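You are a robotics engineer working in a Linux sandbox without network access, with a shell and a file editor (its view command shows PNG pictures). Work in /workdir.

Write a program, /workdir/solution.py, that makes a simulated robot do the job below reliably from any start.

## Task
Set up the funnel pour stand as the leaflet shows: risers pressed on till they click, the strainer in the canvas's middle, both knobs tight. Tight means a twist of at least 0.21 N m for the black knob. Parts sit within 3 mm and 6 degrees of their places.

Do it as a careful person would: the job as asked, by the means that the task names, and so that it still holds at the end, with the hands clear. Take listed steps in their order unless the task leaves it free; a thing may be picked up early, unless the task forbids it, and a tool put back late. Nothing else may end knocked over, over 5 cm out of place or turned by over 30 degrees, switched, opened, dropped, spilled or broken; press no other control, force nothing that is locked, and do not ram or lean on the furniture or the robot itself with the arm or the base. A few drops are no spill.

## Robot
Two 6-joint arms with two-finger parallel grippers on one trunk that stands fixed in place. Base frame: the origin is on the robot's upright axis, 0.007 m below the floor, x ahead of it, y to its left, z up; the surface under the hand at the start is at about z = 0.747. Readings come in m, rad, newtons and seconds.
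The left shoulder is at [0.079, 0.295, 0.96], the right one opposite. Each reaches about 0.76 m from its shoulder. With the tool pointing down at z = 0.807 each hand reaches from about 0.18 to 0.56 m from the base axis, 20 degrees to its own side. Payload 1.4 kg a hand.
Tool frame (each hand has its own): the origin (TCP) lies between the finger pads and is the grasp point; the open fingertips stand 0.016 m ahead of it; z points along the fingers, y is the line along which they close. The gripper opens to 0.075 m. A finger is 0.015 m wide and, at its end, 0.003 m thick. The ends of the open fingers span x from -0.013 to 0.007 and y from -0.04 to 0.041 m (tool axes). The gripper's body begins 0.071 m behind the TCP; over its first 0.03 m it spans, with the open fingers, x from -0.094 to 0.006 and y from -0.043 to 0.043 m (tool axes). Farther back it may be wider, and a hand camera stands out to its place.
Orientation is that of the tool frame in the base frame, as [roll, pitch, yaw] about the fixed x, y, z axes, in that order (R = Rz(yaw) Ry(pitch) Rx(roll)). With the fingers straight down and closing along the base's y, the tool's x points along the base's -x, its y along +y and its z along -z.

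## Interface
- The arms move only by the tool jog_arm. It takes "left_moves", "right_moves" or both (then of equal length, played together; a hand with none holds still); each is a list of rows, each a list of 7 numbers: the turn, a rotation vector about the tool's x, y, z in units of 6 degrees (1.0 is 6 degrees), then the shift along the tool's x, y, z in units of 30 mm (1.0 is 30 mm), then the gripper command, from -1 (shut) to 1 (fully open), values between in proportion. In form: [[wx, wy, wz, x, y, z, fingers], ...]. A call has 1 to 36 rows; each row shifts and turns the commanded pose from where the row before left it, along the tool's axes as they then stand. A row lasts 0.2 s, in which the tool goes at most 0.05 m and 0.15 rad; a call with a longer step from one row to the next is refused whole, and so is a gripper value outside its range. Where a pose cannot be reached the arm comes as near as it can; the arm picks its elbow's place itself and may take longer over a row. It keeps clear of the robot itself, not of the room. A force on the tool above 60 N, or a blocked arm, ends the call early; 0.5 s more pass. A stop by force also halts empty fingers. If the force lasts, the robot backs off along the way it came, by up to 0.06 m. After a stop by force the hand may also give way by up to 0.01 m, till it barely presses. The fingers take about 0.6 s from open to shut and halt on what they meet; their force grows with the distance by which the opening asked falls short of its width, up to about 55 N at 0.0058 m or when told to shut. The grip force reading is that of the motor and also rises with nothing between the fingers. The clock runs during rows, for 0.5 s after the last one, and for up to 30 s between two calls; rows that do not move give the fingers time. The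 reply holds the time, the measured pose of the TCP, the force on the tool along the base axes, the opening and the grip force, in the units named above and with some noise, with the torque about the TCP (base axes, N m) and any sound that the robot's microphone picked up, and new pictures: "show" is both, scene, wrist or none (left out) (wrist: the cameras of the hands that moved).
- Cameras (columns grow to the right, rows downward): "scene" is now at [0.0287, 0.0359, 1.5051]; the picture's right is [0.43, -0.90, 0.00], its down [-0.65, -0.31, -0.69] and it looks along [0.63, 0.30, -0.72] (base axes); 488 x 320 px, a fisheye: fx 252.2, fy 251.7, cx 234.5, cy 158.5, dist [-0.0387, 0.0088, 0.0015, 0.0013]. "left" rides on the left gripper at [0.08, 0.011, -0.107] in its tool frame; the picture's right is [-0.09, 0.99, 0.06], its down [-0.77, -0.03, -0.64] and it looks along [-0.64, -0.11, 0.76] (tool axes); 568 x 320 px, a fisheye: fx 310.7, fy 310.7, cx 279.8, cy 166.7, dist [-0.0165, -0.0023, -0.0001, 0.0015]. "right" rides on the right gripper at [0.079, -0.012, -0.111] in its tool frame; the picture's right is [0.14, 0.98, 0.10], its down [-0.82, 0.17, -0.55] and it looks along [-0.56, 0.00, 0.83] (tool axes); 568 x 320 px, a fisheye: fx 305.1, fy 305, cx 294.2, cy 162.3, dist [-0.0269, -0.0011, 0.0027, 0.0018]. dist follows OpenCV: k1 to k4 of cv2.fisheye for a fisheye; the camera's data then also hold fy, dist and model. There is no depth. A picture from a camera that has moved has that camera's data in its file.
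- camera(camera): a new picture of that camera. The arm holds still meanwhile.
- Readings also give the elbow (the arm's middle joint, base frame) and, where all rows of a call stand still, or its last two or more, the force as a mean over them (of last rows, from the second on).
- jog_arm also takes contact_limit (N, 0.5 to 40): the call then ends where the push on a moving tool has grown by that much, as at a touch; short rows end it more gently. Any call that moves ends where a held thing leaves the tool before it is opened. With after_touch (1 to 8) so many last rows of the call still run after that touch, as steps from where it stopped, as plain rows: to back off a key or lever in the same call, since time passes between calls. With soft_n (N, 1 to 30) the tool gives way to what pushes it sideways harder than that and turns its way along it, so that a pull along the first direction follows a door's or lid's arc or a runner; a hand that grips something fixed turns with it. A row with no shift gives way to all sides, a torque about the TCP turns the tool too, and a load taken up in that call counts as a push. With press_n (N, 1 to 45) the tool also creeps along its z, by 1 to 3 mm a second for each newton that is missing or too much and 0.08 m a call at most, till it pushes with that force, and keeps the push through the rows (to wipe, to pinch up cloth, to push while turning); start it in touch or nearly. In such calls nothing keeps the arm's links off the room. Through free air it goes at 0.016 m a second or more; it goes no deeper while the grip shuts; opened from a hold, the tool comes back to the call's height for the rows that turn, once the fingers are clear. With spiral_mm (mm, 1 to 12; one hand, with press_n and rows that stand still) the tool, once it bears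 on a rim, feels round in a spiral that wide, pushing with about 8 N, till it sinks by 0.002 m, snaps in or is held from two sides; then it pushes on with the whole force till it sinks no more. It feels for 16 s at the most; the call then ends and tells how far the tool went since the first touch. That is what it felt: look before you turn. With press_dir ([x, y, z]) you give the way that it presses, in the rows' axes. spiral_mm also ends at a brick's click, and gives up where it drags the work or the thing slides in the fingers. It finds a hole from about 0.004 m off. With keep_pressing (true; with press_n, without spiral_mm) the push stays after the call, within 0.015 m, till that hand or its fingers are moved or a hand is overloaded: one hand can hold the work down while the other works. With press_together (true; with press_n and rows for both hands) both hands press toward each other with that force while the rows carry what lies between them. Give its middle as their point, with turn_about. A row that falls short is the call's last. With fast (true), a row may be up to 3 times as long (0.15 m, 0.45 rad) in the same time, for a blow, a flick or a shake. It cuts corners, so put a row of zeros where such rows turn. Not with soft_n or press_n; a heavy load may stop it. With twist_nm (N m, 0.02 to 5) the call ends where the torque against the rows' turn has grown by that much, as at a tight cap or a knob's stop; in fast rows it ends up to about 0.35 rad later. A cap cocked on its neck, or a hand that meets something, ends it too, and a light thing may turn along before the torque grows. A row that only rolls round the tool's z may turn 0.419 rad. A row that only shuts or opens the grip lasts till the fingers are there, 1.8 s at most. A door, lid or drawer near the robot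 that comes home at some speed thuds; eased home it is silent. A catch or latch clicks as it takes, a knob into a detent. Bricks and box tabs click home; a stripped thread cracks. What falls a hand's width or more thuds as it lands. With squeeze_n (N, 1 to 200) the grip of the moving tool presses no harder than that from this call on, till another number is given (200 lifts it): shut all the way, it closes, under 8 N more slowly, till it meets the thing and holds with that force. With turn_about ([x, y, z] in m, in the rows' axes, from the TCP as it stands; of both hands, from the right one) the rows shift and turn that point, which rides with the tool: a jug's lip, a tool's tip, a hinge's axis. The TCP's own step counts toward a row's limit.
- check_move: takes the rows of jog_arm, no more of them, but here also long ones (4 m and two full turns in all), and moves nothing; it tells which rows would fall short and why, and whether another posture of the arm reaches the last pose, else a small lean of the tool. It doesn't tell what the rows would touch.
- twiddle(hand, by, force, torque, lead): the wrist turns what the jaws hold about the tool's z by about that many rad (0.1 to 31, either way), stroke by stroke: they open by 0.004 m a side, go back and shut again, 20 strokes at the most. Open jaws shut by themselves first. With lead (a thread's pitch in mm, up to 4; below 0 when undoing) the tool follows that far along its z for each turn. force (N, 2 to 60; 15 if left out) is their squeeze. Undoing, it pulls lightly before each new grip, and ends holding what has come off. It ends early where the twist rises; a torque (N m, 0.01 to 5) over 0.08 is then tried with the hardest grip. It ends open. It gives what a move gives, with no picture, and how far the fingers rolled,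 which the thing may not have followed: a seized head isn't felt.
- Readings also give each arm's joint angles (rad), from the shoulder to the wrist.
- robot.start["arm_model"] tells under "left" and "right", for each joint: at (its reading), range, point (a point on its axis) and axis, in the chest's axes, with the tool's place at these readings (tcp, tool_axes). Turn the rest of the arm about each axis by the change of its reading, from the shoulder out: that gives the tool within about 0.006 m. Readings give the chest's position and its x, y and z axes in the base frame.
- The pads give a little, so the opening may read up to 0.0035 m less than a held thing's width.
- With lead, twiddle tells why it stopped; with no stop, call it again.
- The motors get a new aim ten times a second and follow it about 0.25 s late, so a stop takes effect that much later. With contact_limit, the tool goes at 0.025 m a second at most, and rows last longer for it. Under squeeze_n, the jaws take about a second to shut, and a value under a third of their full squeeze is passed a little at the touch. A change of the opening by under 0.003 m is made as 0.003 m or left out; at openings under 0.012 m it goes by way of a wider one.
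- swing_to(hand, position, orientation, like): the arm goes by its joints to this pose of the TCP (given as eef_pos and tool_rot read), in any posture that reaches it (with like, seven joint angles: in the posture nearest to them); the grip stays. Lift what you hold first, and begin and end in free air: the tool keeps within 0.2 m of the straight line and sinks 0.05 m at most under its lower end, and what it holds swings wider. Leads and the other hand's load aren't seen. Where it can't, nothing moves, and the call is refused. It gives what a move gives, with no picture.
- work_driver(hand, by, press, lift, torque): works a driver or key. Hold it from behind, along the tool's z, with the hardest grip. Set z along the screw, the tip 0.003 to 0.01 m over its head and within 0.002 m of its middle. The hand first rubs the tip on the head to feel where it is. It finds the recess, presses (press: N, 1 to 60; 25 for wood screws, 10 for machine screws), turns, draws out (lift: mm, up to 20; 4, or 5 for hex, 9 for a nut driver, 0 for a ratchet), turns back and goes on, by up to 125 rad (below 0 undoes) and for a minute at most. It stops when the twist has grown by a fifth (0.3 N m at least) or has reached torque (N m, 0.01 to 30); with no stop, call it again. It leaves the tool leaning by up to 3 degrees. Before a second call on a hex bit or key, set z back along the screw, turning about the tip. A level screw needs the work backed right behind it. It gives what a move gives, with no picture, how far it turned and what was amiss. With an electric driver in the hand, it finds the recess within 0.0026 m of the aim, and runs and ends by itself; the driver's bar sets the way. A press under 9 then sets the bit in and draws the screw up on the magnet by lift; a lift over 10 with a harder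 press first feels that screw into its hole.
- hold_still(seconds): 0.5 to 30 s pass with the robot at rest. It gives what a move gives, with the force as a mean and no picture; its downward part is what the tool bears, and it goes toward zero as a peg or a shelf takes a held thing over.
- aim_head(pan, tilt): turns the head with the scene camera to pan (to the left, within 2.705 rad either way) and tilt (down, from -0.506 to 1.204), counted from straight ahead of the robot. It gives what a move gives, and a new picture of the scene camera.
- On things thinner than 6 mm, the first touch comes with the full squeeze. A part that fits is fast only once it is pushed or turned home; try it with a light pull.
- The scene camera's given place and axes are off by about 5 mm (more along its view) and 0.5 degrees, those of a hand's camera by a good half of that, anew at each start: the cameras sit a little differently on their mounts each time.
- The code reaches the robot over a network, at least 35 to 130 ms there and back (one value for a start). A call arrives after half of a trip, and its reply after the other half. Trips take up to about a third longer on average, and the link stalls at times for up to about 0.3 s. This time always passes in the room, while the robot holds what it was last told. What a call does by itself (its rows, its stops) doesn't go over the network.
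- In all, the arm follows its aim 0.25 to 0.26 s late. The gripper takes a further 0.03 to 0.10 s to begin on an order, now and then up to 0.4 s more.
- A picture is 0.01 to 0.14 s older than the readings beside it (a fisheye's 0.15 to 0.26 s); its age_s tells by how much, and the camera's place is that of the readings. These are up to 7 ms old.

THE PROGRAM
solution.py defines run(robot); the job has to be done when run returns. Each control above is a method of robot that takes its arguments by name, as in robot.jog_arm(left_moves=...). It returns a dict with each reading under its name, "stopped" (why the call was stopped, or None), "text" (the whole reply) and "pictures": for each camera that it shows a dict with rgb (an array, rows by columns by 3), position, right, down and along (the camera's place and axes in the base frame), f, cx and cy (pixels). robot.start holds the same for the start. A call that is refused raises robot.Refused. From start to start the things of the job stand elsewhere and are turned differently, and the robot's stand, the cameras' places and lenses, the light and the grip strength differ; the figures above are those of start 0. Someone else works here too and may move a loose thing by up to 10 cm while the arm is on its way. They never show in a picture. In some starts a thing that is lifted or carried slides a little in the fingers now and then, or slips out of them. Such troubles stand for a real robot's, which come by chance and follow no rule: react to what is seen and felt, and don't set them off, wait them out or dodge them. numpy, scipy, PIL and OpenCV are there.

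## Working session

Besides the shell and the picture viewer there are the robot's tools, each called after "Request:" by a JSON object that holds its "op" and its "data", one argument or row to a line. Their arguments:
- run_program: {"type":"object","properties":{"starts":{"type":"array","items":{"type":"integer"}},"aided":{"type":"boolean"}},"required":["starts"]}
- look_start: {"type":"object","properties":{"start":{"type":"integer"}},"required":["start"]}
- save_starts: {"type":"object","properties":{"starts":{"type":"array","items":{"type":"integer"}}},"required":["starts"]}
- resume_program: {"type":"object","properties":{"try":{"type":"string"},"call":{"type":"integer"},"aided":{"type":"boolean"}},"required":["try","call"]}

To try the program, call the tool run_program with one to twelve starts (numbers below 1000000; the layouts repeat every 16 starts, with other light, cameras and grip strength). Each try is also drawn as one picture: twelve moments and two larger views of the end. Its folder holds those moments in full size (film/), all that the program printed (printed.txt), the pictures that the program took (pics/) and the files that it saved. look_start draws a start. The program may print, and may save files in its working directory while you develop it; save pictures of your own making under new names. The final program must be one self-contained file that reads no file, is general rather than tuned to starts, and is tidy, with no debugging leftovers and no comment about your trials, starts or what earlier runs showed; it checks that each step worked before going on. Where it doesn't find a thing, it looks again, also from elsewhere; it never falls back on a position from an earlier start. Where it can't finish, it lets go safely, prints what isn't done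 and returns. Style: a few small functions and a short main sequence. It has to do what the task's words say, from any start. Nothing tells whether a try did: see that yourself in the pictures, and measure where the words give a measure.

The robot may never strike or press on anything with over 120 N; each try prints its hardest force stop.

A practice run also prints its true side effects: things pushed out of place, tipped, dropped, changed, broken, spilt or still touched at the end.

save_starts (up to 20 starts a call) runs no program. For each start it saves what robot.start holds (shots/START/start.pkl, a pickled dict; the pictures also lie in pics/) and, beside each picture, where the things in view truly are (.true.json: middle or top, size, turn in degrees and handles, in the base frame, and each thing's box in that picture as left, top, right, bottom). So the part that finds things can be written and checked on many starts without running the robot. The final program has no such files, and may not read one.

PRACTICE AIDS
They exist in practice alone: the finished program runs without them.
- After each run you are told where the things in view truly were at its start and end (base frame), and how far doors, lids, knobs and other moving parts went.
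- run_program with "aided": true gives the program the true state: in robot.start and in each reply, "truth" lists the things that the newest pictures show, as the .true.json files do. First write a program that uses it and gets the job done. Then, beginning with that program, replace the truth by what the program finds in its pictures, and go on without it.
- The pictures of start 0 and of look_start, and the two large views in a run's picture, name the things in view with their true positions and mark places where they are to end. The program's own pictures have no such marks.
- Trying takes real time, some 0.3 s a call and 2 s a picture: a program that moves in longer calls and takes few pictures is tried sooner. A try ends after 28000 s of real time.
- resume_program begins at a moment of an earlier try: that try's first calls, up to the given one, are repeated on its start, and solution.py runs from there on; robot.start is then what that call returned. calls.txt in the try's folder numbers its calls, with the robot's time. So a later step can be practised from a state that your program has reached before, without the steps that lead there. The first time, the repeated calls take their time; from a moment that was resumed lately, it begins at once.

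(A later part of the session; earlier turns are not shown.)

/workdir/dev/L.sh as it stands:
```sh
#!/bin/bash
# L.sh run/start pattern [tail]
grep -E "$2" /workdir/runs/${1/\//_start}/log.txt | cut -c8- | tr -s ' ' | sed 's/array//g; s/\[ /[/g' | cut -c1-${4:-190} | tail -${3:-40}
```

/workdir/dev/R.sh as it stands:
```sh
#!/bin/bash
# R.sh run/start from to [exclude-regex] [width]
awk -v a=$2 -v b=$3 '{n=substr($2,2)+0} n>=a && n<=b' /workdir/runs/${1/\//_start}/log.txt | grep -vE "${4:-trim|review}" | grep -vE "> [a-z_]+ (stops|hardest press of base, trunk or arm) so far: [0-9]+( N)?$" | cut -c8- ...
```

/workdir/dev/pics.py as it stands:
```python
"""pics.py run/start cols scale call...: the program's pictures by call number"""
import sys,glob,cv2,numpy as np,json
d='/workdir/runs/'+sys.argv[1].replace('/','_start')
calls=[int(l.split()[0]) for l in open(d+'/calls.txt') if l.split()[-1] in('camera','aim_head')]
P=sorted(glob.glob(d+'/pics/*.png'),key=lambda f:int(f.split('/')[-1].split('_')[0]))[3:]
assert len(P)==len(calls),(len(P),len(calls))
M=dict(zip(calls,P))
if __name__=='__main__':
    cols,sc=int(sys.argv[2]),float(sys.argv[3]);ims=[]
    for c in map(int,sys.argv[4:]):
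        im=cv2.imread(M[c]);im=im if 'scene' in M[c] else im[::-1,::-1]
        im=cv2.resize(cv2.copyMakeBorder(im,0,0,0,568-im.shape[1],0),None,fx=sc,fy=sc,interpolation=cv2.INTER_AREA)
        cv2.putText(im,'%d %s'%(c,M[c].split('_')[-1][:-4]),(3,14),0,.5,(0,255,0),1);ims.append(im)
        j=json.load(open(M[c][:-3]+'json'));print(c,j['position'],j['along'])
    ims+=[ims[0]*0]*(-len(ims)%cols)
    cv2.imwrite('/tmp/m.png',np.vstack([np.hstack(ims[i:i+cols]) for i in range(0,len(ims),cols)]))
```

```bash
cd /workdir && cat src/c_models.py
```

```text
# ---------------------------------------------------------------- the robot's shape and joints

FINGER_OUTLINE = np.array([(6.0, 23.1, -63), (8.2, 22.3, -52.7), (7.6, 6.35, -12.9), (7.4, 1.8, 13.4),
                           (5.5, 0.05, 16.85), (-7.15, -0.45, 13.3), (-41.7, 1.2, -27.4)])
FINGER_TIP = np.array([(7, 0, 16), (7, 2, 16), (-7, 0, 15), (-7, 2, 15), (7, 2, -65), (7, 14, -65), (-74, 2, -65)])
FINGER_ROOT = np.array([(7.5, 1, -12), (7.5, 6, -12), (8, 23, -53), (8, 23, -70), (8, 3, -70), (-40, 3, -70)])
FINGERS = {side: Shape([piece * [1, side, 1] for piece in (FINGER_TIP, FINGER_ROOT)]) for side in (1, -1)}
SLIDE = Shape([box((-94, -18), 58, (-90, -60)), box((-20, 8), (-60, 0), (-80, -61))])
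LINKS = [Shape([box((-100, -20), 40, (-30, 270))], step=1000), Shape([box((-80, 36), 38, (-36, 110))], step=1000),
         Shape([box((-80, -8), 36, (-200, -80)), box((0, 100), 30, (-136, -95))], step=1000), Shape([box(36, 40, (0, 300))], step=1000)]

# Balls (x, y, z, radius) that fill the moving parts, for keeping clear of things.
FINGER_BALLS = MM * np.array([(5, 1, 14, 2), (-5, 1, 13, 2), (3.5, 1, 4, 3.5), (-11, 1, 4, 3.5), (2, 2, -8, 5),
                              (-10, 2, -8, 5), (-20, 2, -8, 5), (0, 5, -22, 7), (-16, 4, -22, 6), (-31, 3, -22, 6),
                              (-2, 8, -38, 10), (-24, 7, -38, 9), (-44, 4, -38, 8), (-4, 12, -56, 12),
                              (-30, 11, -56, 11), (-58, 9, -56, 10), (-84, 6, -66, 10)])
HAND_BALLS = MM * np.array([(x, y, -80, 15) for x in (-79, -44, -9) for y in (-31, 0, 31)]
                           + [(x, y, -70, 10) for x in (-84, -56, -28, -2) for y in (-49, 49)]
                           + [(-44, 0, z, 31) for z in (-110, -140, -170)]
                           + [(20, 0, -105, 14), (50, 0, -110, 14), (84, -12, -118, 16), (84, 12, -118, 16)])
WRIST_BALLS = MM * np.array([(0, 0, 0, 36), (-20, 0, 40, 34), (-45, 0, 74, 34)])
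FOREARM_BALLS = MM * np.array([(-60, 0, z, 33) for z in (60, 110, 160, 205)])
UPPER_ARM_BALLS = MM * np.array([(0, 0, z, 38) for z in (155, 210, 264)])
TRUNK = Shape([box(172, 430, (700, 856))] + [lathe((85, 850), (85, 990), x=60, y=y, sides=12) for y in (-300, 300)], step=1000)

JOINT_LOW = np.array([-2.583, -1.535, 0.3, -1.535, 0.035, -2.059])
JOINT_HIGH = np.array([3.019, 2.059, 3.054, 1.535, 3.106, 2.059])
UPRIGHT, DOWN = np.eye(4), turn(np.pi * Y)


def hand_blockers(tool, width):
    return [(SLIDE, tool)] + [(FINGERS[side], tool @ shift(side * width / 2 * Y)) for side in FINGERS]


def finger_outline(width):
    return Shape([], [((FINGER_OUTLINE + width / MM / 2 * Y) * [1, side, 1], X) for side in (1, -1)], step=2)


def links(side, q):
    """The poses of forearm, wrist, tool and upper arm at joint angles q, for the right (side 1) or left (-1) arm."""
    q = np.moveaxis(q, -1, 0)
    shoulder = shift(0.06, -0.3 * side, 0.96) @ spin(Z, side * q[0]) @ shift(0.02 * X) @ spin(Y, q[1])
    forearm = shoulder @ shift(0.264 * Z) @ spin(Y, q[2])
    wrist = forearm @ shift(-0.06, 0, 0.245) @ spin(Y, q[3])
    roll = wrist @ shift(0.074 * Z) @ spin(X, side * (q[4] - np.pi / 2)) @ spin(Z, side * q[5])
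    return forearm, wrist, roll @ shift(0.044, 0, 0.1663), shoulder


def joint_angles(side, tool):
    """The inverse of links. A pose out of reach gives an elbow angle below its limit."""
    R = tool[..., :3, :3]
    x, y, z = np.moveaxis(tool[..., :3, 3] - R @ [0.044, 0, 0.1663] - [0.06, -0.3 * side, 0.96], -1, 0)
    bearing = np.arctan2(y, x)
    R = spin(Z, -bearing)[..., :3, :3] @ R
    pitch = np.arctan2(R[..., 0, 2], R[..., 2, 2]) % (2 * np.pi)
    yaw, roll = -np.arcsin(R[..., 1, 2].clip(-1, 1)), np.arctan2(R[..., 1, 0], R[..., 1, 1])
    out, up = np.hypot(x, y) - 0.02 - 0.074 * np.sin(pitch), z - 0.074 * np.cos(pitch)
    upper, fore = 0.264, np.hypot(0.06, 0.245)
    bend = np.arccos(((out ** 2 + up ** 2 - upper ** 2 - fore ** 2) / (2 * upper * fore)).clip(-1, 1))
    shoulder = np.arctan2(out, up) - np.arctan2(fore * np.sin(bend), upper + fore * np.cos(bend))
    elbow = bend + np.arctan2(0.06, 0.245)
    return np.stack([side * bearing, shoulder, elbow, pitch - shoulder - elbow, np.pi / 2 + side * yaw, side * roll], -1)


def strain(q):
    """A cost that grows as joints near their limits."""
    room = np.minimum(q - JOINT_LOW, JOINT_HIGH - q)
    return np.where(room.min(axis=-1) > 0.05, np.maximum([0.25, 0.25, 0.7, 0.25, 0.25, 0.25] - room, 0) ** 2 @ [40, 40, 14, 40, 40, 40], np.inf)


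# ---------------------------------------------------------------- the kit

def grips(points, tilts, depth, leans=(0,)):
    """Tool poses in a part's frame that close along its y on a point, depth ahead of the TCP."""
    return np.array([shift(np.array(point) * MM) @ spin(X, lean * DEG) @ spin(Y, tilt * DEG) @ DOWN @ shift(-depth * MM * Z)
                     for point in points for lean in leans for tilt in tilts])


def lying(tilt, height, middle):
    """A resting pose: the part's axis tilted, with the point at `middle` along it at `height`."""
    return shift(height * MM * Z) @ spin(Y, tilt * DEG) @ shift(-middle * MM * Z)


def prised(dip):
    """The pose of a canvas in shut fingers that dip, against a level one that prises them apart."""
    tip = np.array([CANVAS_BITE - 75, 0, 17]) * MM
    return shift(tip) @ spin(Y, dip) @ shift(-tip - (CANVAS_BITE * np.sin(dip) + 17 * (np.cos(dip) - 1)) / 2 * MM * Z)


class Kind:
    """What is known of a sort of thing. `sides` counts its equal turns about its own z."""

    def __init__(self, shape, sides, rests=(UPRIGHT,), grips=None, squeeze=200):
        self.shape, self.sides, self.grips, self.squeeze = shape, sides, grips, squeeze
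        self.spare, self.weight, self.foot = 0.016, 0.0, np.zeros(3)
        self.play = np.array([2 * MM, 0.7 * MM, 2 * MM, 0.015, 0.06, 0.015])
        self.spins = self.turns = spin(Z, np.arange(sides) * 2 * np.pi / sides)
        self.rests, self.steady, self.drops, self.swivel, self.sways = rests, rests[:1], self.spins, 0, []
        self.body = self.detail = shape

    def width(self, grips):
        return np.ptp(apply(inv(grips), self.shape.corners)[..., 1], axis=-1)


ROUND = 24
PAN_FLOOR, POST_LENGTH, SPAN, PEG = 8.5, 126.0, 125.0, 42.0
PAN_FITTINGS = ([box((s * SPAN - 17, s * SPAN + 17), 17, (PAN_FLOOR, 34)) for s in (-1, 1)]
                + [lathe((4.05, PAN_FLOOR), (4.05, 18.2), x=a * PEG, y=b * PEG, sides=12) for a in (-1, 1) for b in (-1, 1)]
                + [box(60, (-95.4, -90.3), (11.6, 20))])
SOCKET_MOUTHS = [hole(14.55, 34, x=s * SPAN, sides=4) for s in (-1, 1)]
PAN_RIM = np.vstack([lathe((10, 0), (12, 17), (11, 19), x=a * 142.3, y=b * 82.8, sides=16) for a in (-1, 1) for b in (-1, 1)])
PAN_DETAIL = Shape(PAN_FITTINGS, SOCKET_MOUTHS, step=3)
PAN_BODY = Shape([*PAN_FITTINGS, box(155, 95, (0, PAN_FLOOR))]
                 + [box(*span, (0, 20)) * [s, s, 1] for s in (-1, 1) for span in ((155, (89, 95)), ((149, 155), 95))])
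PAN = Kind(Shape(PAN_FITTINGS, SOCKET_MOUTHS, [PAN_RIM], step=8), 1)
STAND = Kind(Shape([box(100, 30, (0, 4)), box(100, 22, (4, 36))], [hole(10, 36, x=x) for x in (-70, 0, 70)], step=8, bold=2), 2)
LEAFLET = Kind(Shape([np.array([(x, y, z) for y in (-210, 210) for x, z in ((-67, 0), (67, 265), (67, 0))], float)], step=12), 1)
REST = Kind(Shape([box(35, 35, (0, 50))], step=6), 4)
TRESTLE = Kind(Shape([box(84, 6, (0, 14))] + [box((x - 6, x + 6), 30, (0, 14)) for x in (-90, 90)], step=8), 2)

RISER = Kind(Shape([lathe((15, 0), (15, 30)), lathe((6.7, 30), (6.7, 36.5), (3.8, 39))], [hole(4.5, 0, -Z)]), ROUND,
             [lying(90, 15, 19.5), UPRIGHT, lying(141, 17.6, 19.5)],
             np.concatenate([grips([(0, 0, 18)], np.arange(-135, 136, 7.5), 7), shift(19.5 * MM * Z) @ spin(X, [-np.pi / 2, np.pi / 2]) @ shift(-8 * MM * Z)]))
KNOB = Kind(Shape([lathe((15.8, 5), (15.8, 16), sides=8), lathe((9, 0), (9, 5))], [hole(4.1, 16), hole(4.1, 0, -Z)]), 8,
            [UPRIGHT], grips([(0, 0, 11.5)], np.arange(-67.5, 46, 7.5), 9.5), 30)
STRAINER = Kind(Shape([lathe((18.6, 0), (25.8, 24.5))]), ROUND,
                [UPRIGHT], grips([(0, 0, 24)], np.arange(-60, 53, 7.5), 5), 7)
FUNNEL = Kind(Shape([lathe((3.8, 0), (8.9, 16), (8.9, 25)), lathe((12.4, 25), (12.4, 27), (23, 51), (23, 66))]), ROUND,
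              [UPRIGHT, lying(71, 14.3, 33), lying(180, 33, 33)], grips([(0, 0, 58)], np.arange(-120, 121, 7.5), 4), 30)
POST = Kind(Shape([box(9.6, 9.6, (0, POST_LENGTH)), lathe((3.7, POST_LENGTH), (3.6, 142), sides=12)], step=6), 4,
            [lying(90, 10, 71)], np.concatenate([grips([(0, 0, 65), (0, 0, 90), (0, 0, 112)], np.arange(-130, 131, 5), 10.5),
                                              grips([(0, 0, 20), (0, 0, 40)], (-115, -90, -65, 65, 90, 115), 10.5)]))
BRIDGE = Kind(Shape([box(145, 17.8, (0, 10))], [hole(4.5, 10, x=x) for x in (-SPAN, SPAN)]
                    + [hole(9.6, 10, x=x) for x in (-56, 0, 56)], step=8, bold=3), 2,
              [shift(14 * MM * Z), UPRIGHT], np.concatenate([grips([(-66, 0, 6)], np.arange(-45, 31, 7.5), 11),
                                                             grips([(-66, 0, 6)], np.arange(-30, -7, 7.5), 11, (-10, 10, -16, 16))]))
CANVAS_BITE = 23  # by which the fingertips reach over the canvas's edge; any deeper, they would wedge its rest in the frame
CANVAS_EDGE = [shift((CANVAS_BITE - 91) * MM, y * MM, 8.5 * MM) @ spin(Z, yaw * DEG) @ spin(Y, np.pi / 2) @ spin(Z, roll * DEG)
               for y in (-10, 0, 10) for yaw in range(-30, 31, 15) for roll in (-90, 90)]
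CANVAS = Kind(Shape([box(75, 75, (0, 17))], step=8), 4, [shift(36 * MM * Z)], np.array(CANVAS_EDGE), 30)
CANVAS.spins = np.array([side @ prised(dip * DEG) for side in CANVAS.spins for dip in (15, 20, 25, 30, 35)])
CANVAS.spare, BRIDGE.foot = 0.028, -SPAN * MM * X
RISER.drops = np.array([side @ shift(abs(tilt) * 0.25 * MM * Z) @ spin(Y, tilt * DEG)
                        for side in RISER.spins for tilt in (0, -15, 15, -22.5, 22.5)])
KNOB.sways, BRIDGE.sways = spin(Z, [-0.4, -0.86]), [shift(BRIDGE.foot + 0.024 * Z) @ spin(Y, -0.1) @ shift(-BRIDGE.foot)]
PAN.body, PAN.detail, FUNNEL.detail = PAN_BODY, PAN_DETAIL, Shape(FUNNEL.shape.pieces, [hole(21.5, 66)])
POST.weight, BRIDGE.weight, CANVAS.weight = 1.2, 0.6, 0.6
POST.play = BRIDGE.play = POST.play * [0.6, 0.5, 0.6, 0.5, 0.1, 0.5]
FUNNEL.play = FUNNEL.play * [1, 1.5, 1, 3, 1.5, 3]
POST.swivel = BRIDGE.swivel = CANVAS.swivel = FUNNEL.swivel = 9
RISER.steady, FUNNEL.steady, BRIDGE.steady, CANVAS.steady = RISER.rests[:2], FUNNEL.rests[1:2], [], []

# Colours: the lowest and highest redness, yellowness and brightness against the table.
WHITE, BLACK = ((-0.1, -0.1, -0.5), (0.16, 0.24, 2)), ((-0.1, -0.15, -3), (0.16, 0.2, -0.5))
YELLOW, WOOD = ((0.05, 0.8, -0.6), (0.4, 4, 2)), ((0.1, 0.2, -1.0), (0.6, 1.4, 0.5))
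PINK, PURPLE = ((0.45, -0.2, -0.5), (1.1, 0.3, 1)), ((0.45, -1.2, -3), (2.0, -0.05, -0.3))
TEAL, PALE = ((-2.5, -1.2, -3), (-0.5, -0.1, 0.2)), ((-0.1, -0.1, -0.7), (0.25, 0.36, 2))
KIT = [("leaflet", LEAFLET, WHITE), ("drip pan", PAN, WHITE), ("canvas", CANVAS, WHITE), ("bridge", BRIDGE, WOOD),
       ("funnel stand", STAND, WOOD), ("strainer", STRAINER, PINK), ("purple funnel", FUNNEL, PURPLE),
       ("teal funnel", FUNNEL, TEAL), *[("riser", RISER, YELLOW)] * 4, *[("post", POST, WHITE)] * 2,
       ("white funnel", FUNNEL, PALE), *[("knob", KNOB, BLACK)] * 2]
```

```bash
cd /workdir && bash dev/L.sh 075/153 "white funnel" | cut -c1-200 | head -40
```

```text
#2676 hunt white funnel [0.3 0.3 0.7] 0.188 [0.2 0.2 0.7]
#2679 hunt white funnel [0.3 0. 0.7] 0.158 [0.3 -0.1 0.7]
#2682 hunt white funnel [0.6 -0.2 0.7] 0.201 [0.7 -0.1 0.7]
#2685 hunt white funnel [0.3 -0.2 0.7] 0.243 [0.3 -0.2 0.7]
#2688 hunt white funnel [0.6 -0.4 0.7] 0.210 [0.7 -0.5 0.7]
#2691 hunt white funnel [0.3 -0.4 0.7] 0.252 [0.2 -0.4 0.7]
#2694 locate white funnel 0.202 (([-72.7, -24.5, -8.8]), ([0.9, -0.2, 0.3]))
#2697 locate white funnel 0.315 (([39. , 12.5, -8.8]), ([-0.8, -0.5, 0.3]))
#2697 SETBACK white funnel the white funnel isn't to be found
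#2705 hunt white funnel [0.6 0. 0.7] 0.231 [0.7 0.1 0.7]
#2708 hunt white funnel [0.3 0. 0.7] 0.219 [0.3 -0. 0.7]
#2711 hunt white funnel [0.6 -0.2 0.7] 0.257 [0.7 -0.1 0.7]
#2714 hunt white funnel [0.6 0.3 0.7] 0.294 [0.6 0.2 0.7]
#2717 hunt white funnel [0.3 -0.2 0.7] 0.253 [0.3 -0.2 0.7]
#2720 hunt white funnel [0.3 0.3 0.7] 0.177 [0.2 0.2 0.7]
#2723 hunt white funnel [0.6 -0.4 0.7] 0.172 [0.7 -0.5 0.7]
#2726 hunt white funnel [0.3 -0.4 0.7] 0.242 [0.3 -0.4 0.7]
#2729 locate white funnel 0.199 (([-70.8, -23.9, -8.8]), ([0.9, -0.1, 0.3]))
#2732 locate white funnel 0.320 (([-117.3, -35.3, 8.5]), ([-0., 0., 1.]))
#2735 hunt white funnel [0.6 0.3 0.7] 0.256 [0.6 0.2 0.7]
#2738 hunt white funnel [0.6 0. 0.7] 0.242 [0.7 0.1 0.7]
#2741 hunt white funnel [0.3 0.3 0.7] 0.190 [0.2 0.2 0.7]
#2744 hunt white funnel [0.3 0. 0.7] 0.148 [0.2 -0.1 0.7]
#2747 hunt white funnel [0.6 -0.2 0.7] 0.253 [0.7 -0.1 0.7]
#2750 hunt white funnel [0.3 -0.2 0.7] 0.246 [0.3 -0.2 0.7]
#2753 hunt white funnel [0.6 -0.4 0.7] 0.203 [0.6 -0.5 0.7]
#2756 hunt white funnel [0.3 -0.4 0.7] 0.247 [0.3 -0.4 0.7]
#2759 locate white funnel 0.200 (([-76.7, -24.7, -8.8]), ([0.9, -0.1, 0.3]))
#2762 locate white funnel 0.289 (([32.4, 11.6, -8.8]), ([-0.8, -0.5, 0.3]))
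#2765 hunt white funnel [0.6 0.3 0.7] 0.229 [0.6 0.2 0.7]
#2768 hunt white funnel [0.6 0. 0.7] 0.238 [0.7 0.1 0.7]
#2771 hunt white funnel [0.3 0.3 0.7] 0.213 [0.2 0.2 0.7]
#2774 hunt white funnel [0.3 0. 0.7] 0.153 [0.3 -0.1 0.7]
#2777 hunt white funnel [0.6 -0.2 0.7] 0.259 [0.7 -0.1 0.7]
#2780 hunt white funnel [0.3 -0.2 0.7] 0.248 [0.3 -0.2 0.7]
#2783 hunt white funnel [0.6 -0.4 0.7] 0.221 [0.6 -0.5 0.7]
#2786 hunt white funnel [0.3 -0.4 0.7] 0.248 [0.2 -0.4 0.7]
#2789 locate white funnel 0.241 (([-61.5, -40.2, -8.7]), ([-0.3, 0.9, 0.3]))
#2792 locate white funnel 0.270 (([33.8, 9.4, -8.8]), ([-0.9, -0.4, 0.3]))
#2792 SETBACK white funnel the white funnel isn't to be found
```

```bash
cd /workdir && cat dev/L.sh; grep -n "white funnel" runs/075_start153/printed.txt | head -20 | cut -c1-200; python3 dev/pics.py 075/153 3 0.8 177 191 195 341 344 347
```

```text
#!/bin/bash
# L.sh run/start pattern [tail]
grep -E "$2" /workdir/runs/${1/\//_start}/log.txt | cut -c8- | tr -s ' ' | sed 's/array//g; s/\[ /[/g' | cut -c1-${4:-190} | tail -${3:-40}
1:Not finished: the white funnel isn't in its place. Not in place: teal funnel, white funnel.
177 [0.5304, -0.3655, 0.9095] [-0.0611, 0.7635, -0.643]
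191 [0.5295, -0.3997, 0.976] [-0.0722, 0.6738, -0.7354]
195 [0.5137, -0.3108, 0.9438] [0.123, -0.0948, -0.9879]
341 [0.4154, -0.3362, 0.9976] [0.3764, 0.3953, -0.8379]
344 [0.4882, -0.3341, 0.9341] [0.0756, -0.0851, -0.9935]
347 [0.4872, -0.3197, 0.9271] [0.1084, -0.0735, -0.9914]
```

View /tmp/m.png

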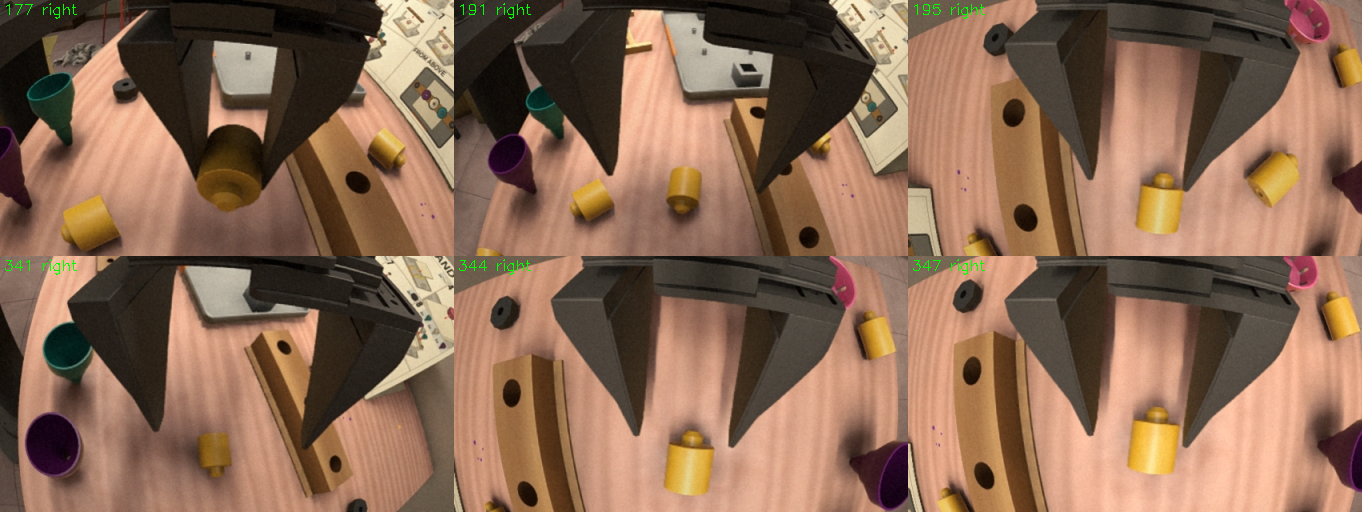

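```bash
cd /workdir && bash dev/L.sh 075/153 "white funnel" 1000 | head -20; bash dev/R.sh 075/153 0 150 | cut -c1-160 | grep -v "sight " | head -70
```

```text
#6 survey white funnel 0.327 [0.6 -0.1 0.8] [0. 0. 1.]
#111 locate white funnel 0.225 (([-43.2, -4.4, 8.5]), ([-0., -0., 1.]))
#114 locate white funnel 0.221 (([-32.2, -32.5, 9.5]), ([0., -0., 1.]))
#117 hunt white funnel [0.6 -0.2 0.7] 0.203 [0.7 -0.1 0.7]
#120 hunt white funnel [0.6 0. 0.7] 0.182 [0.6 -0.1 0.7]
#123 hunt white funnel [0.3 -0.2 0.7] 0.249 [0.3 -0.2 0.7]
#126 hunt white funnel [0.3 0. 0.7] 0.152 [0.3 -0.1 0.7]
#129 hunt white funnel [0.6 -0.4 0.7] 0.229 [0.6 -0.5 0.7]
#132 hunt white funnel [0.3 -0.4 0.7] 0.249 [0.2 -0.4 0.7]
#135 hunt white funnel [0.6 0.3 0.7] 0.204 [0.5 0.2 0.7]
#138 hunt white funnel [0.3 0.3 0.7] 0.127 [0.4 0.3 0.7]
#141 locate white funnel 0.140 (([0.2, 124.9, 1. ]), ([0., 0., 1.]))
#144 locate white funnel 0.153 (([69.5, 31.2, -17.9]), ([0.6, -0.8, 0.3]))
#1859 hunt white funnel [0.6 0. 0.7] 0.258 [0.7 -0.1 0.7]
#1862 hunt white funnel [0.3 0. 0.7] 0.212 [0.4 0.1 0.7]
#1866 hunt white funnel [0.6 -0.2 0.7] 0.208 [0.5 -0.1 0.7]
#1869 hunt white funnel [0.6 0.3 0.7] 0.180 [0.6 0.2 0.7]
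#1872 hunt white funnel [0.3 -0.2 0.7] 0.143 [0.4 -0.2 0.7]
#1875 hunt white funnel [0.3 0.3 0.7] 0.145 [0.3 0.2 0.7]
#1880 hunt white funnel [0.6 -0.4 0.7] 0.176 [0.7 -0.2 0.7]
#6 survey leaflet 0.498 [0.8 -0. 0.9] [0. -0. 1.]
#6 survey drip pan 0.522 [0.6 0. 0.8] [-0. -0. 1.]
#6 survey canvas 0.428 [0.6 0.3 0.8] [-0. -0. 1.]
#6 survey bridge 0.556 [0.4 0.1 0.8] [0. -0. 1.]
#6 survey funnel stand 0.496 [0.6 -0.2 0.8] [-0. 0. 1.]
#6 survey strainer 0.511 [0.4 -0.4 0.8] [-0. 0. 1.]
#6 survey purple funnel 0.463 [0.4 -0.3 0.8] [-0. -0. 1.]
#6 survey teal funnel 0.374 [0.4 -0.2 0.8] [-0. 0. 1.]
#6 survey riser 0.450 [0.4 -0.4 0.8] [0.5 -0.9 -0. ]
#6 survey riser 0.346 [0.5 -0.2 0.8] [-1. -0.2 0. ]
#6 survey riser 0.343 [0.7 -0.2 0.8] [-0.6 0.8 0. ]
#6 survey riser 0.227 [0.4 -0.3 0.8] [-0.9 0.5 0. ]
#6 survey post 0.404 [0.4 0.3 0.7] [0.3 -1. 0. ]
#6 survey post 0.327 [0.3 0. 0.7] [-0.1 1. 0. ]
#6 survey white funnel 0.327 [0.6 -0.1 0.8] [0. 0. 1.]
#6 survey knob 0.449 [0.4 -0.1 0.7] [-0. 0. 1.]
#6 survey knob 0.278 [0.7 -0.4 0.7] [-0. 0. 1.]
#42 calibrated [-0.2 -0.8 0.2 1. -0.1 0.4 -0. -0.1 -0.1 0.5 -0.4 -0.3 -0.3 0.1 0.7 -0.1 0.3 -0.5 0.7 0.6 1. 0.2] 0.760 [0.6 0. 0.7]
#46 survey drip pan 0.524 [0.6 0. 0.8] [-0. -0. 1.]
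#49 locate canvas 0.510 (([10.6, -0.7, -2.1]), ([-0., -0., 1.]))
#52 locate bridge 0.548 (([-8.1, -0.2, 1.3]), ([0., -0., 1.]))
#57 locate strainer 0.601 (([-1.6, -10.4, 0.1]), ([-0., 0., 1.]))
#60 locate purple funnel 0.561 (([-4. , -4.2, 0. ]), ([-0., -0., 1.]))
#63 locate teal funnel 0.584 (([-5.2, -3. , 0. ]), ([-0., -0., 1.]))
#66 locate riser 0.532 (([-2.6, -3.3, -0.1]), ([-1. , -0.1, -0. ]))
#69 locate riser 0.516 (([3.6, -10. , -0.1]), ([0.6, -0.8, 0. ]))
#72 locate riser 0.518 (([-5.9, -10.9, -0.1]), ([-0.7, -0.7, 0. ]))
#75 locate post 0.551 (([9.6, 0.7, 4.1]), ([0.3, -1. , 0. ]))
#78 locate post 0.213 (([-65.2, -41.8, -0.2]), ([-0.1, 1. , 0. ]))
#81 locate post 0.143 (([-80.3, -111. , 0.3]), ([-0.1, -1. , 0. ]))
#84 hunt post [0.3 0. 0.7] 0.105 [0.4 0.1 0.8]
#87 hunt post [0.3 -0.2 0.7] 0.238 [0.2 -0.3 0.8]
#90 hunt post [0.3 0.3 0.7] 0.379 [0.5 0.4 0.8]
#93 hunt post [0.6 0. 0.7] 0.188 [0.5 0.1 0.8]
#96 hunt post [0.6 -0.2 0.7] 0.276 [0.8 -0.2 0.8]
#99 hunt post [0.3 -0.4 0.7] 0.274 [0.2 -0.2 0.8]
#102 hunt post [0.6 0.3 0.7] 0.272 [0.5 0.2 0.8]
#105 hunt post [0.6 -0.4 0.7] 0.210 [0.7 -0.5 0.8]
#108 locate post 0.468 (([-0. , -1.5, -0.3]), ([-0.1, -1. , -0. ]))
#111 locate white funnel 0.225 (([-43.2, -4.4, 8.5]), ([-0., -0., 1.]))
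#114 locate white funnel 0.221 (([-32.2, -32.5, 9.5]), ([0., -0., 1.]))
#117 hunt white funnel [0.6 -0.2 0.7] 0.203 [0.7 -0.1 0.7]
#120 hunt white funnel [0.6 0. 0.7] 0.182 [0.6 -0.1 0.7]
#123 hunt white funnel [0.3 -0.2 0.7] 0.249 [0.3 -0.2 0.7]
#126 hunt white funnel [0.3 0. 0.7] 0.152 [0.3 -0.1 0.7]
#129 hunt white funnel [0.6 -0.4 0.7] 0.229 [0.6 -0.5 0.7]
#132 hunt white funnel [0.3 -0.4 0.7] 0.249 [0.2 -0.4 0.7]
#135 hunt white funnel [0.6 0.3 0.7] 0.204 [0.5 0.2 0.7]
#138 hunt white funnel [0.3 0.3 0.7] 0.127 [0.4 0.3 0.7]
#141 locate white funnel 0.140 (([0.2, 124.9, 1. ]), ([0., 0., 1.]))
#144 locate white funnel 0.153 (([69.5, 31.2, -17.9]), ([0.6, -0.8, 0.3]))
#147 locate knob 0.653 (([-0.2, -3.4, 0. ]), ([-0., 0., 1.]))
#150 locate knob 0.590 (([4.1, -5.7, 0. ]), ([-0., 0., 1.]))
#150 SNAP calibrated
```

```bash
cd /workdir && head -8 runs/075_start153/calls.txt; python3 dev/pics.py 075/153 2 1.1 5 6 129 132 57 150; cat src/b_view.py
```

```text
1 3.0 s jog_arm
2 3.8 s swing_to
3 8.9 s jog_arm
4 9.7 s swing_to
5 10.9 s aim_head
6 12.6 s aim_head
7 49.6 s jog_arm
8 50.5 s swing_to
5 [0.0185, 0.0311, 1.4898] [0.4867, 0.235, -0.8414]
6 [0.0185, -0.0312, 1.4898] [0.4866, -0.2353, -0.8413]
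129 [0.5242, -0.2729, 1.0448] [0.2448, -0.5407, -0.8049]
132 [0.3156, -0.5115, 1.0475] [-0.1133, 0.2556, -0.9601]
57 [0.2874, -0.4255, 0.9854] [0.5503, -0.2258, -0.8039]
150 [0.5947, -0.3504, 0.9857] [0.2362, -0.3953, -0.8877]
# ---------------------------------------------------------------- pictures

RESTING = [0.01, 0.01, 0.004, 0.012, 0.012, 0.2]  # how far a thing on the table may differ from a guess
OPPONENT = np.array([[0.33, 0.33, 0.33], [1.0, -1.0, 0.0], [0.4, 0.4, -0.8]], np.float32)


def gradients(rgb):
    smooth, level = cv2.GaussianBlur(rgb, (0, 0), 0.8), cv2.GaussianBlur(rgb, (0, 0), 5) + 20
    return [cv2.transform(cv2.Sobel(smooth, -1, a, 1 - a, scale=0.125) / level, OPPONENT) for a in (1, 0)]


def edginess(gx, gy, nx, ny):
    """From 0 to 1: how clearly the gradients show an edge across a normal."""
    across, along = (np.sqrt(np.einsum("ijk,ijk->ij", g, g)) for g in (gx * nx + gy * ny, gx * ny - gy * nx))
    strength = np.maximum(across - 0.7 * along, 0)
    return strength / (strength + 0.03)


def tint(rgb):
    """Redness, yellowness and brightness, as logarithms."""
    r, g, b = np.moveaxis(np.log(rgb + 12), -1, 0)
    return np.stack([r - g, (r + g) / 2 - b, np.max([r, g, b], axis=0)], axis=-1)


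class View:
    """One picture, with its lens, the camera's pose and the things (shape, pose) that may block it."""

    def __init__(self, picture):
        self.rgb = np.ascontiguousarray(picture["rgb"][..., :3], np.float32)
        self.size = np.array(self.rgb.shape[1::-1])
        self.focal = np.array([picture["f"], picture.get("fy", picture["f"])])
        self.centre = np.array([picture["cx"], picture["cy"]])
        self.lens = np.r_[np.asarray(picture["dist"])[::-1], 1.0]
        self.pose = frame(picture["right"], picture["down"], picture["along"], picture["position"])
        self.blockers, self.others = [], []
        self.gradients = gradients(self.rgb)

    def pixels(self, local):
        r = np.maximum(np.hypot(local[..., 0], local[..., 1]), 1e-9)
        theta = np.minimum(np.arctan2(r, local[..., 2]), 1.5)
        return local[..., :2] * (theta * np.polyval(self.lens, theta ** 2) / r)[..., None] * self.focal + self.centre

    def project(self, points):
        return self.pixels(apply(inv(self.pose), points))

    def rays(self, pixels):
        flat = (np.asarray(pixels, float) - self.centre) / self.focal
        theta = bent = norm(flat, axis=-1, keepdims=True)
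        for _ in range(5):
            theta = bent / np.polyval(self.lens, theta ** 2)
        return np.concatenate([unit(flat) * np.sin(theta), np.cos(theta)], axis=-1) @ self.pose[:3, :3].T

    def on_level(self, pixels, z):
        rays = self.rays(pixels)
        return self.pose[:3, 3] + rays * (z - self.pose[2, 3]) / np.minimum(rays[..., 2:], -1e-3)

    def sample(self, image, pixels):
        grid = np.asarray(pixels, np.float32)
        out = cv2.remap(image, grid.reshape(len(grid), -1, 2), None, cv2.INTER_LINEAR, borderMode=cv2.BORDER_REPLICATE)
        return out.reshape(grid.shape[:-1] + image.shape[2:])

    def shows(self, points):
        uv = self.project(points)
        clear = ((uv > 3) & (uv < self.size - 4)).all(axis=1) & (norm((uv - self.centre) / self.focal, axis=1) < 0.98)
        clear[clear] = ~hidden(self.blockers + self.others, points[clear], self.pose[:3, 3])
        return clear

    def outline(self, shape, pose):
        """The shape's visible edge samples: own points, pixels, normals in the picture and lengths."""
        index = shape.outline(apply(inv(pose), self.pose[:3, 3]))
        index = index[self.shows(apply(pose, shape.points[index]))]
        points, half = shape.points[index], shape.tangents[index] / 2
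        a, uv, b = self.project(apply(pose, np.array([points - half, points, points + half])))
        return points, uv, unit(b - a) @ [[0, 1], [-1, 0]], np.minimum(norm(b - a, axis=1), 6)

    def edginess(self, pixels, normals):
        """Edginess across each sample's normal, at pixels given as samples by places."""
        return edginess(*(self.sample(g, pixels) for g in self.gradients), *normals.T.astype(np.float32)[..., None, None])


class Edges:
    """The edges that a picture offers near a shape's outline, and how a pose agrees with them."""

    def __init__(self, view, shape, pose, reach):
        self.view = view
        self.points, self.uv, self.normals, self.length = view.outline(shape, pose)
        steps = np.arange(-reach - 1, reach + 2)
        e = np.zeros((0, len(steps)))
        if len(self.uv):
            e = view.edginess(self.uv[:, None] + self.normals[:, None] * steps[:, None], self.normals)
        before, here, after = e[:, :-2], e[:, 1:-1], e[:, 2:]
        self.strength = np.where((here >= before) & (here > after), np.maximum(here - 0.12, 0), 0)
        self.offsets = steps[1:-1] + np.clip((after - before) / (4 * here - 2 * before - 2 * after + 1e-6), -0.5, 0.5)

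    def travel(self, local_pose):
        return ((self.view.pixels(apply(local_pose, self.points)) - self.uv) * self.normals).sum(axis=1)

    def match(self, travel, width):
        """For each sample: how far off its likeliest edge lies (pixels), and that edge's weight."""
        miss = self.offsets - travel[:, None]
        weight = self.strength * np.exp(-0.5 * (miss / width) ** 2)
        rows, best = np.arange(len(miss)), weight.argmax(axis=1)
        return miss[rows, best], weight[rows, best]


def fit(views, shape, pose, slack, prior=None, widths=(5, 2.5, 1.3)):
    """Fits a shape's edges to pictures. slack is the prior pose's uncertainty: three shifts and three turns, or six such steps.

    Returns the pose, a score from 0 to 1 and the information matrix that the pictures gave."""
    prior = pose if prior is None else prior
    stiffness = inv(slack.T @ slack if np.ndim(slack) == 2 else np.diag(np.square(slack)))
    for width in widths:
        found = [Edges(view, shape, pose, int(2 * width + 2)) for view in views]
        for _ in range(4):
            info, pull, score, total = np.zeros((6, 6)), np.zeros(6), 0.0, 10.0
            trials = [pose] + [nudged(pose, 1e-5 * e) for e in np.eye(6)]
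            for edges in found:
                back = inv(edges.view.pose)
                travel = np.array([edges.travel(back @ T) for T in trials])
                slope = (travel[1:] - travel[0]) / 1e-5
                miss, weight = edges.match(travel[0], width)
                weighted = slope * weight * edges.length / (6 * width ** 2)
                info, pull = info + weighted @ slope.T, pull + weighted @ miss
                score, total = score + weight @ edges.length, total + edges.length.sum()
            pose = nudged(pose, np.linalg.solve(info + stiffness, pull + stiffness @ gap(pose, prior)))
    return pose, score / total, info


def slide(view, shape, pose, reach, count=1):
    """The best shifts of the shape's outline over the picture, as turns about the camera."""
    _, uv, normals, length = view.outline(shape, pose)
    if len(uv) < 8:
        return [np.eye(4)]
    keep = slice(None, None, 1 + len(uv) // 200)
    uv, normals, length = uv[keep], normals[keep], length[keep]
    eye, rays = view.pose[:3, 3], view.rays(uv)
    middle = unit(rays.mean(axis=0))
    first = unit(np.cross(middle, view.pose[:3, 0]))
    axes = np.array([first, np.cross(middle, first)]) / view.focal[0]
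    flow = np.stack([view.project(eye + rays + np.cross(axis, rays)) - uv for axis in axes], axis=1)
    steps = np.arange(-(reach // 2), reach // 2 + 1) * 2.0
    grid = np.stack(np.meshgrid(steps, steps), axis=-1).reshape(-1, 2)
    score = (length @ view.edginess(uv[:, None] + grid @ flow, normals)).reshape(len(steps), -1).astype(np.float32)
    peaks = np.where(score >= cv2.dilate(score, np.ones((5, 5))), score, 0).ravel()
    return [shift(eye) @ turn(grid[i] @ axes) @ shift(-eye) for i in np.argsort(-peaks)[:count]]


def likeness(view, colour, table, points):
    """From 0 to 1: how much the picture at these points has a colour (low and high tints) and not the table's."""
    seen = tint(view.sample(view.rgb, view.project(points)))
    relative = seen - table[2] * Z
    alike = np.exp(-0.5 * (((relative - relative.clip(*colour)) / [0.08, 0.1, 0.15]) ** 2).sum(axis=-1))
    if colour is not WOOD:
        alike *= 1 - np.exp(-0.5 * (((seen - table) / [0.08, 0.1, 0.4]) ** 2).sum(axis=-1))
    return np.where(view.shows(points.reshape(-1, 3)).reshape(alike.shape), alike, 0.1).astype(np.float32)


def sweep(view, shape, poses, span, coloured):
    """Slides a shape's outline at each pose over a top view of the table. Returns the best matches as (score, pose)."""
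    eye = view.pose[:3, 3]
    middle = np.r_[poses[0][:2, 3], apply(poses[0], shape.points)[:, 2].mean()]
    cell = max(0.8 * norm(middle - eye) / view.focal[0], min(shape.radius / 22, 0.004))
    (nx, ny), rim = (np.array(span) / cell).astype(int), int(1.8 * shape.radius / cell)
    plane = middle + np.moveaxis(np.mgrid[-nx - rim:nx + rim + 1, -ny - rim:ny + rim + 1, 0:1][..., 0], 0, -1) * cell
    shown = view.shows(plane.reshape(-1, 3)).reshape(plane.shape[:2])
    gy, gx = gradients(view.sample(cv2.GaussianBlur(view.rgb, (0, 0), 0.4 * cell * view.focal[0] / norm(middle - eye)), view.project(plane)))
    edges = [np.where(shown, edginess(gx, gy, *np.float32([np.sin(a), -np.cos(a)])), 0.2) for a in np.arange(12) * np.pi / 12]
    alike, scores = coloured(plane), []
    for pose in poses:
        index = shape.outline(apply(inv(pose), eye))
        ends = apply(pose, shape.points[index] + np.multiply.outer([-0.5, 0.5], shape.tangents[index])) - eye
        a, b = (ends * (middle[2] - eye[2]) / ends[..., 2:] + eye - middle)[..., :2] / cell
        length = np.cumsum(norm(b - a, axis=1))
        even = np.searchsorted(length, np.linspace(0, length[-1], 64))
        places, ways = ((a + b)[even] / 2).clip(-rim, rim), np.round(np.arctan2(*(b - a)[even].T[::-1]) * 12 / np.pi).astype(int) % 12
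        inside = 0.55 * places[::4] + 0.45 * places.mean(axis=0)
        outline = sum(edges[k][i:i + 2 * nx + 1, j:j + 2 * ny + 1] for k, (i, j) in zip(ways, places.round().astype(int) + rim))
        colour = sum(alike[i:i + 2 * nx + 1, j:j + 2 * ny + 1] for i, j in inside.round().astype(int) + rim)
        scores.append(outline * np.sqrt(colour))
    scores = np.array(scores)
    peaks = np.argwhere(scores >= np.maximum(maximum_filter(scores, 7, mode="wrap"), 0.7 * scores.max()))
    peaks = peaks[np.argsort(-scores[tuple(peaks.T)])[:5]]
    return [(scores[k, i, j], shift((i - nx) * cell, (j - ny) * cell, 0) @ poses[k]) for k, i, j in peaks]


def search(view, thing, centre, span):
    """The likeliest resting pose of a thing within span (x, y) of a point on the table, and its score."""
    kind, best = thing.kind, (0.0, None)
    around = centre + np.mgrid[-1:1:15j, -1:1:15j, 0:1].reshape(3, -1).T * (np.r_[span, 0] + kind.shape.radius)
    around = around[view.shows(around)]
    if len(around) < 10:
        return best
    coloured = partial(likeness, view, thing.colour, np.median(tint(view.sample(view.rgb, view.project(around))), axis=0))
    matches = []
    for rest, odds in zip(kind.rests, (1, 0.88, 0.82)):
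        yaws = np.arange(0, 360 // kind.sides if abs(rest[2, 2]) > 0.99 else 360, 7.5 if kind.shape.radius < 0.1 else 3) * DEG
        matches += [(odds * score, odds, pose) for score, pose in sweep(view, kind.shape, shift(centre) @ spin(Z, yaws) @ rest, span, coloured)]
    for _, odds, start in sorted(matches, key=lambda match: -match[0])[:7]:
        if kind.shape.half[2] * norm(start[:2, 3] - centre[:2]) > 2 * MM * (view.pose[2, 3] - centre[2]):  # a tall thing looks different there
            start = sweep(view, kind.shape, start[None], (0.02, 0.02), coloured)[0][1]
        pose, score, _ = fit([view], kind.shape, start, RESTING, widths=(3, 2, 1.3))
        inside = apply(pose, 0.55 * kind.shape.points + 0.45 * kind.shape.points.mean(axis=0))
        best = max(best, (odds * score * np.sqrt(coloured(inside).mean()), pose), key=lambda found: found[0])
    return best


def stud_first(view, thing, pose):
    """Turns a post's pose end for end where the picture shows its stud at the other end."""
    def evidence(pose):
        stud = apply(pose, np.outer([0.133, 0.136, 0.139], Z))
        sight, before = unit(view.pose[:3, 3] - stud[1]), 0 if thing.pose is None else 0.04 * thing.pose[:3, 2] @ pose[:3, 2]
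        if not (view.shows(stud).all() and -0.55 < sight @ pose[:3, 2] < 0.7):
            return before
        across = np.outer([-0.008, 0, 0.008], unit(np.cross(sight, pose[:3, 2])))
        left, middle, right = tint(view.sample(view.rgb, view.project(stud + across[:, None]))).mean(axis=1) * [2, 1.5, 1]
        return before + min(norm(middle - left), norm(middle - right)) - 0.22

    return max(pose, pose @ shift(POST_LENGTH * MM * Z) @ spin(X, np.pi), key=evidence) if thing.kind is POST else pose


def best_of(fits):
    return max(fits, key=lambda found: found[1])


def track(view, shape, pose, slack, reach, spread=(0, 0, 0, 0, 0, 0)):
    """Fits a shape that lies within reach pixels of a pose, or of poses spread around it. Returns pose and score."""
    starts = [nudged(pose, np.array(step)) for step in itertools.product(*({-s, 0, s} for s in spread))]
    return best_of(fit([view], shape, move @ start, slack, start)[:2]
                   for start in starts for move in [np.eye(4), *slide(view, shape, start, reach, 2)])
```

View /tmp/m.png

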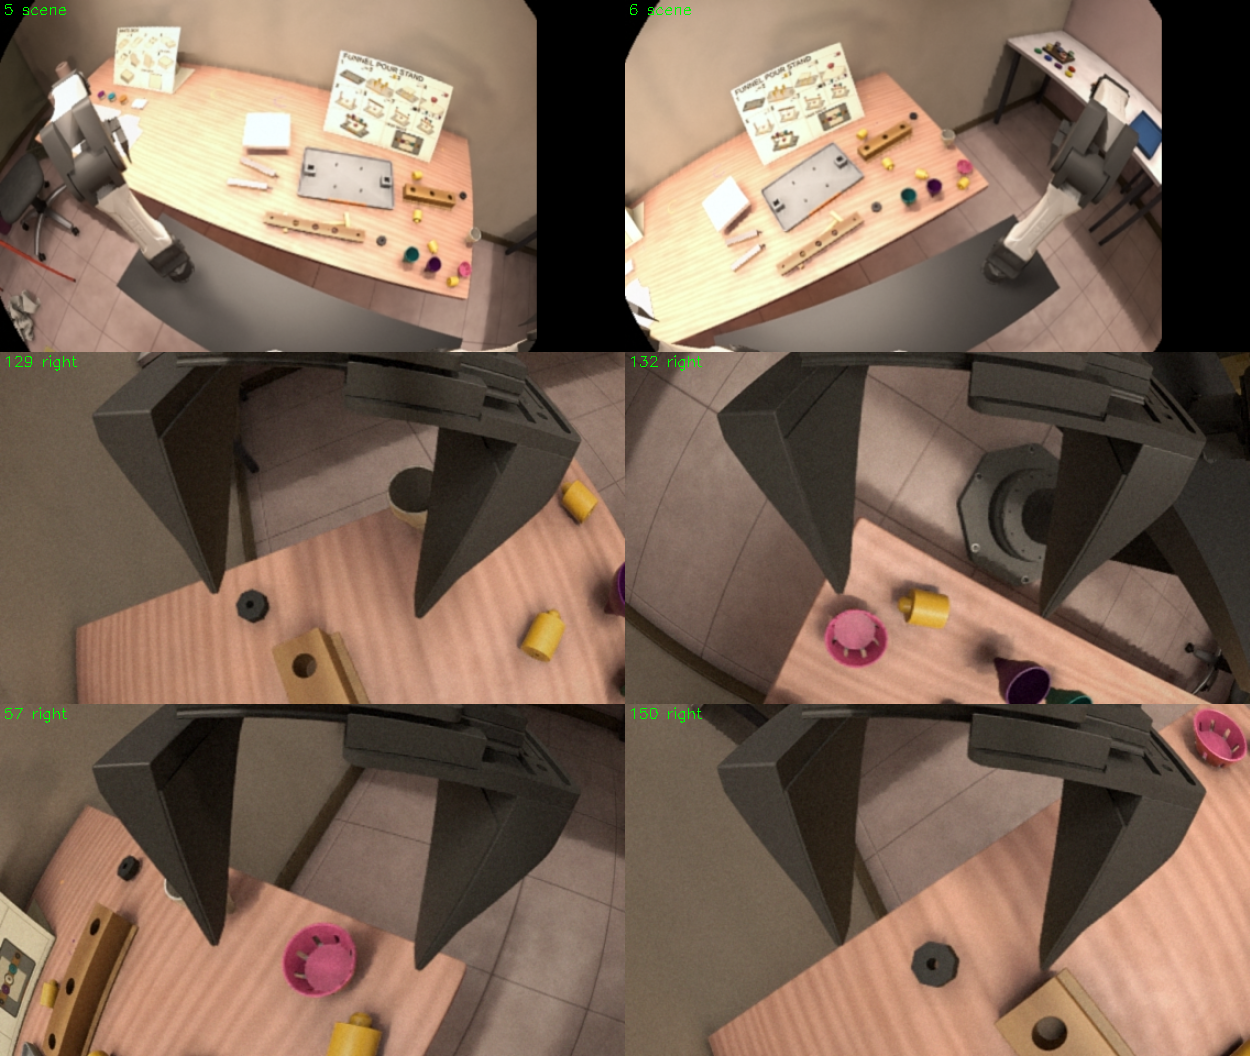

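```bash
cd /workdir && for d in runs/06[0-9]_start* runs/07*_start*; do [ -f $d/log.txt ] || continue; grep -q "survey leaflet" $d/log.txt || continue; echo -n "$(basename $d): "; sed '/SNAP calibrated/q' $d/log.txt | grep " hunt " | sed 's/.* hunt \([a-z ]*\) \[.*/\1/' | sort | uniq -c | tr '\n' ' '; echo; done; cat dev/replay.py; cat dev/fin.py | head -40; cat dev/unsnap.py
```

```text
066_start64: 
066_start65: 
066_start66:       8 post 
066_start67:       8 post 
066_start68: 
066_start69:       5 knob 
066_start70: 
066_start71: 
066_start72: 
066_start74: 
066_start75: 
066_start77: 
067_start100:       6 white funnel 
067_start101:       8 knob 
067_start102:       8 white funnel 
067_start103: 
067_start104: 
067_start105: 
067_start106: 
067_start107: 
067_start108: 
067_start109: 
067_start110: 
067_start111: 
070_start112: 
070_start114:       8 post 
070_start121: 
070_start122:       3 white funnel 
072_start124: 
072_start125:       8 white funnel 
072_start126: 
072_start127: 
072_start128: 
072_start129: 
072_start130:       8 post 
072_start131:       8 post       1 teal funnel 
072_start132: 
072_start133:       3 knob 
072_start134: 
072_start135: 
075_start138: 
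075_start148: 
075_start149: 
075_start150: 
075_start151: 
075_start152: 
075_start153:       8 post       8 white funnel 
075_start154: 
075_start156: 
075_start157: 
075_start158: 
075_start162:       8 post 
"""a bench rebuilt from a tidy run's pictures alone"""
exec(open('/workdir/dev/simbase.py').read())
import json
def pic(f):
    j=json.load(open(f[:-3]+'json'));j['rgb']=cv2.imread(f)[...,::-1];return j
class Replay:
    def __init__(s,run):
        d='/workdir/runs/'+run.replace('/','_start')
        calls=[int(l.split()[0]) for l in open(d+'/calls.txt') if l.split()[-1] in('camera','aim_head')]
        s.M=dict(zip(calls,sorted(glob.glob(d+'/pics/*.png'),key=lambda f:int(f.split('/')[-1].split('_')[0]))[3:]))
        s.start=pickle.load(open('/workdir/shots/%s/start.pkl'%run.split('/')[1],'rb'));s.at=0
    def pose(s,c):
        a=s.bench.arms['left' in s.M[c]];a.q=joint_angles(a.side,View(pic(s.M[c])).pose@inv(a.given_mount))
        if a.held: a.held.pose=a.tool@a.hold
    def next(s,name):
        s.at=min(c for c in s.M if c>s.at and name in s.M[c])
        if name!='scene': s.pose(s.at)
        return dict(pictures={name:pic(s.M[s.at])})
    def camera(s,camera): return s.next(camera)
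    def aim_head(s,**k): return s.next('scene')
def rebuilt(run):
    r=Replay(run);b=r.bench=Bench(r);t=Arm.travel;Arm.travel=lambda *a:None
    survey(b,b.things[:2]);calibrate(b);Arm.travel=t;b.pan.placed=True;return r,b
import glob,re,sys
for d in sorted(glob.glob('/workdir/runs/%s_start*'%sys.argv[1])):
    o=[]
    for l in open(d+'/log.txt'):
        m=re.search(r'(DONE [a-z]+|tight|started) .*TRUE \[ *(\S+) +(\S+) +([\d.]+) *\] tilt (\d+)',l)
        if m and 'riser' not in l and 'post' not in l and 'DONE knob' not in l:
            x,y,z=map(float,m.groups()[1:4]);x-=min((0,56,-56,125,-125),key=lambda s:abs(s-x))
            o.append('%s %.1f,%.1f'%(m.group(1).split()[-1][:3],x,y))
    if len(o)>7: print(d[14:],' | '.join(o))
exec(open('/workdir/dev/simbase.py').read())
import re
def benchat(run,call):
    """the bench as at the last snapshot before a call, with the arms as they stood at the call"""
    d='/workdir/runs/'+run.replace('/','_start');n=max(int(f.split('snap')[1][:-4]) for f in glob.glob(d+'/snap*.pkl') if int(f.split('snap')[1][:-4])<=call)
    S=pickle.load(open(f'{d}/snap{n}.pkl','rb'));b=Bench(Fake(0));b.things += [Thing('support', k, WOOD) for k in (REST, TRESTLE)]
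    for t, x in zip(b.things, S['things']): t.pose, t.placed, t.origin = (*x[1:], None)[:3]
    b.table,b.top,b.head_error=S['table'],S['top'],S['off']
    for a,dd in zip(b.arms,S['arms']): a.__dict__.update(dd); a.held = a.held and b.things[a.held]
    return b
```

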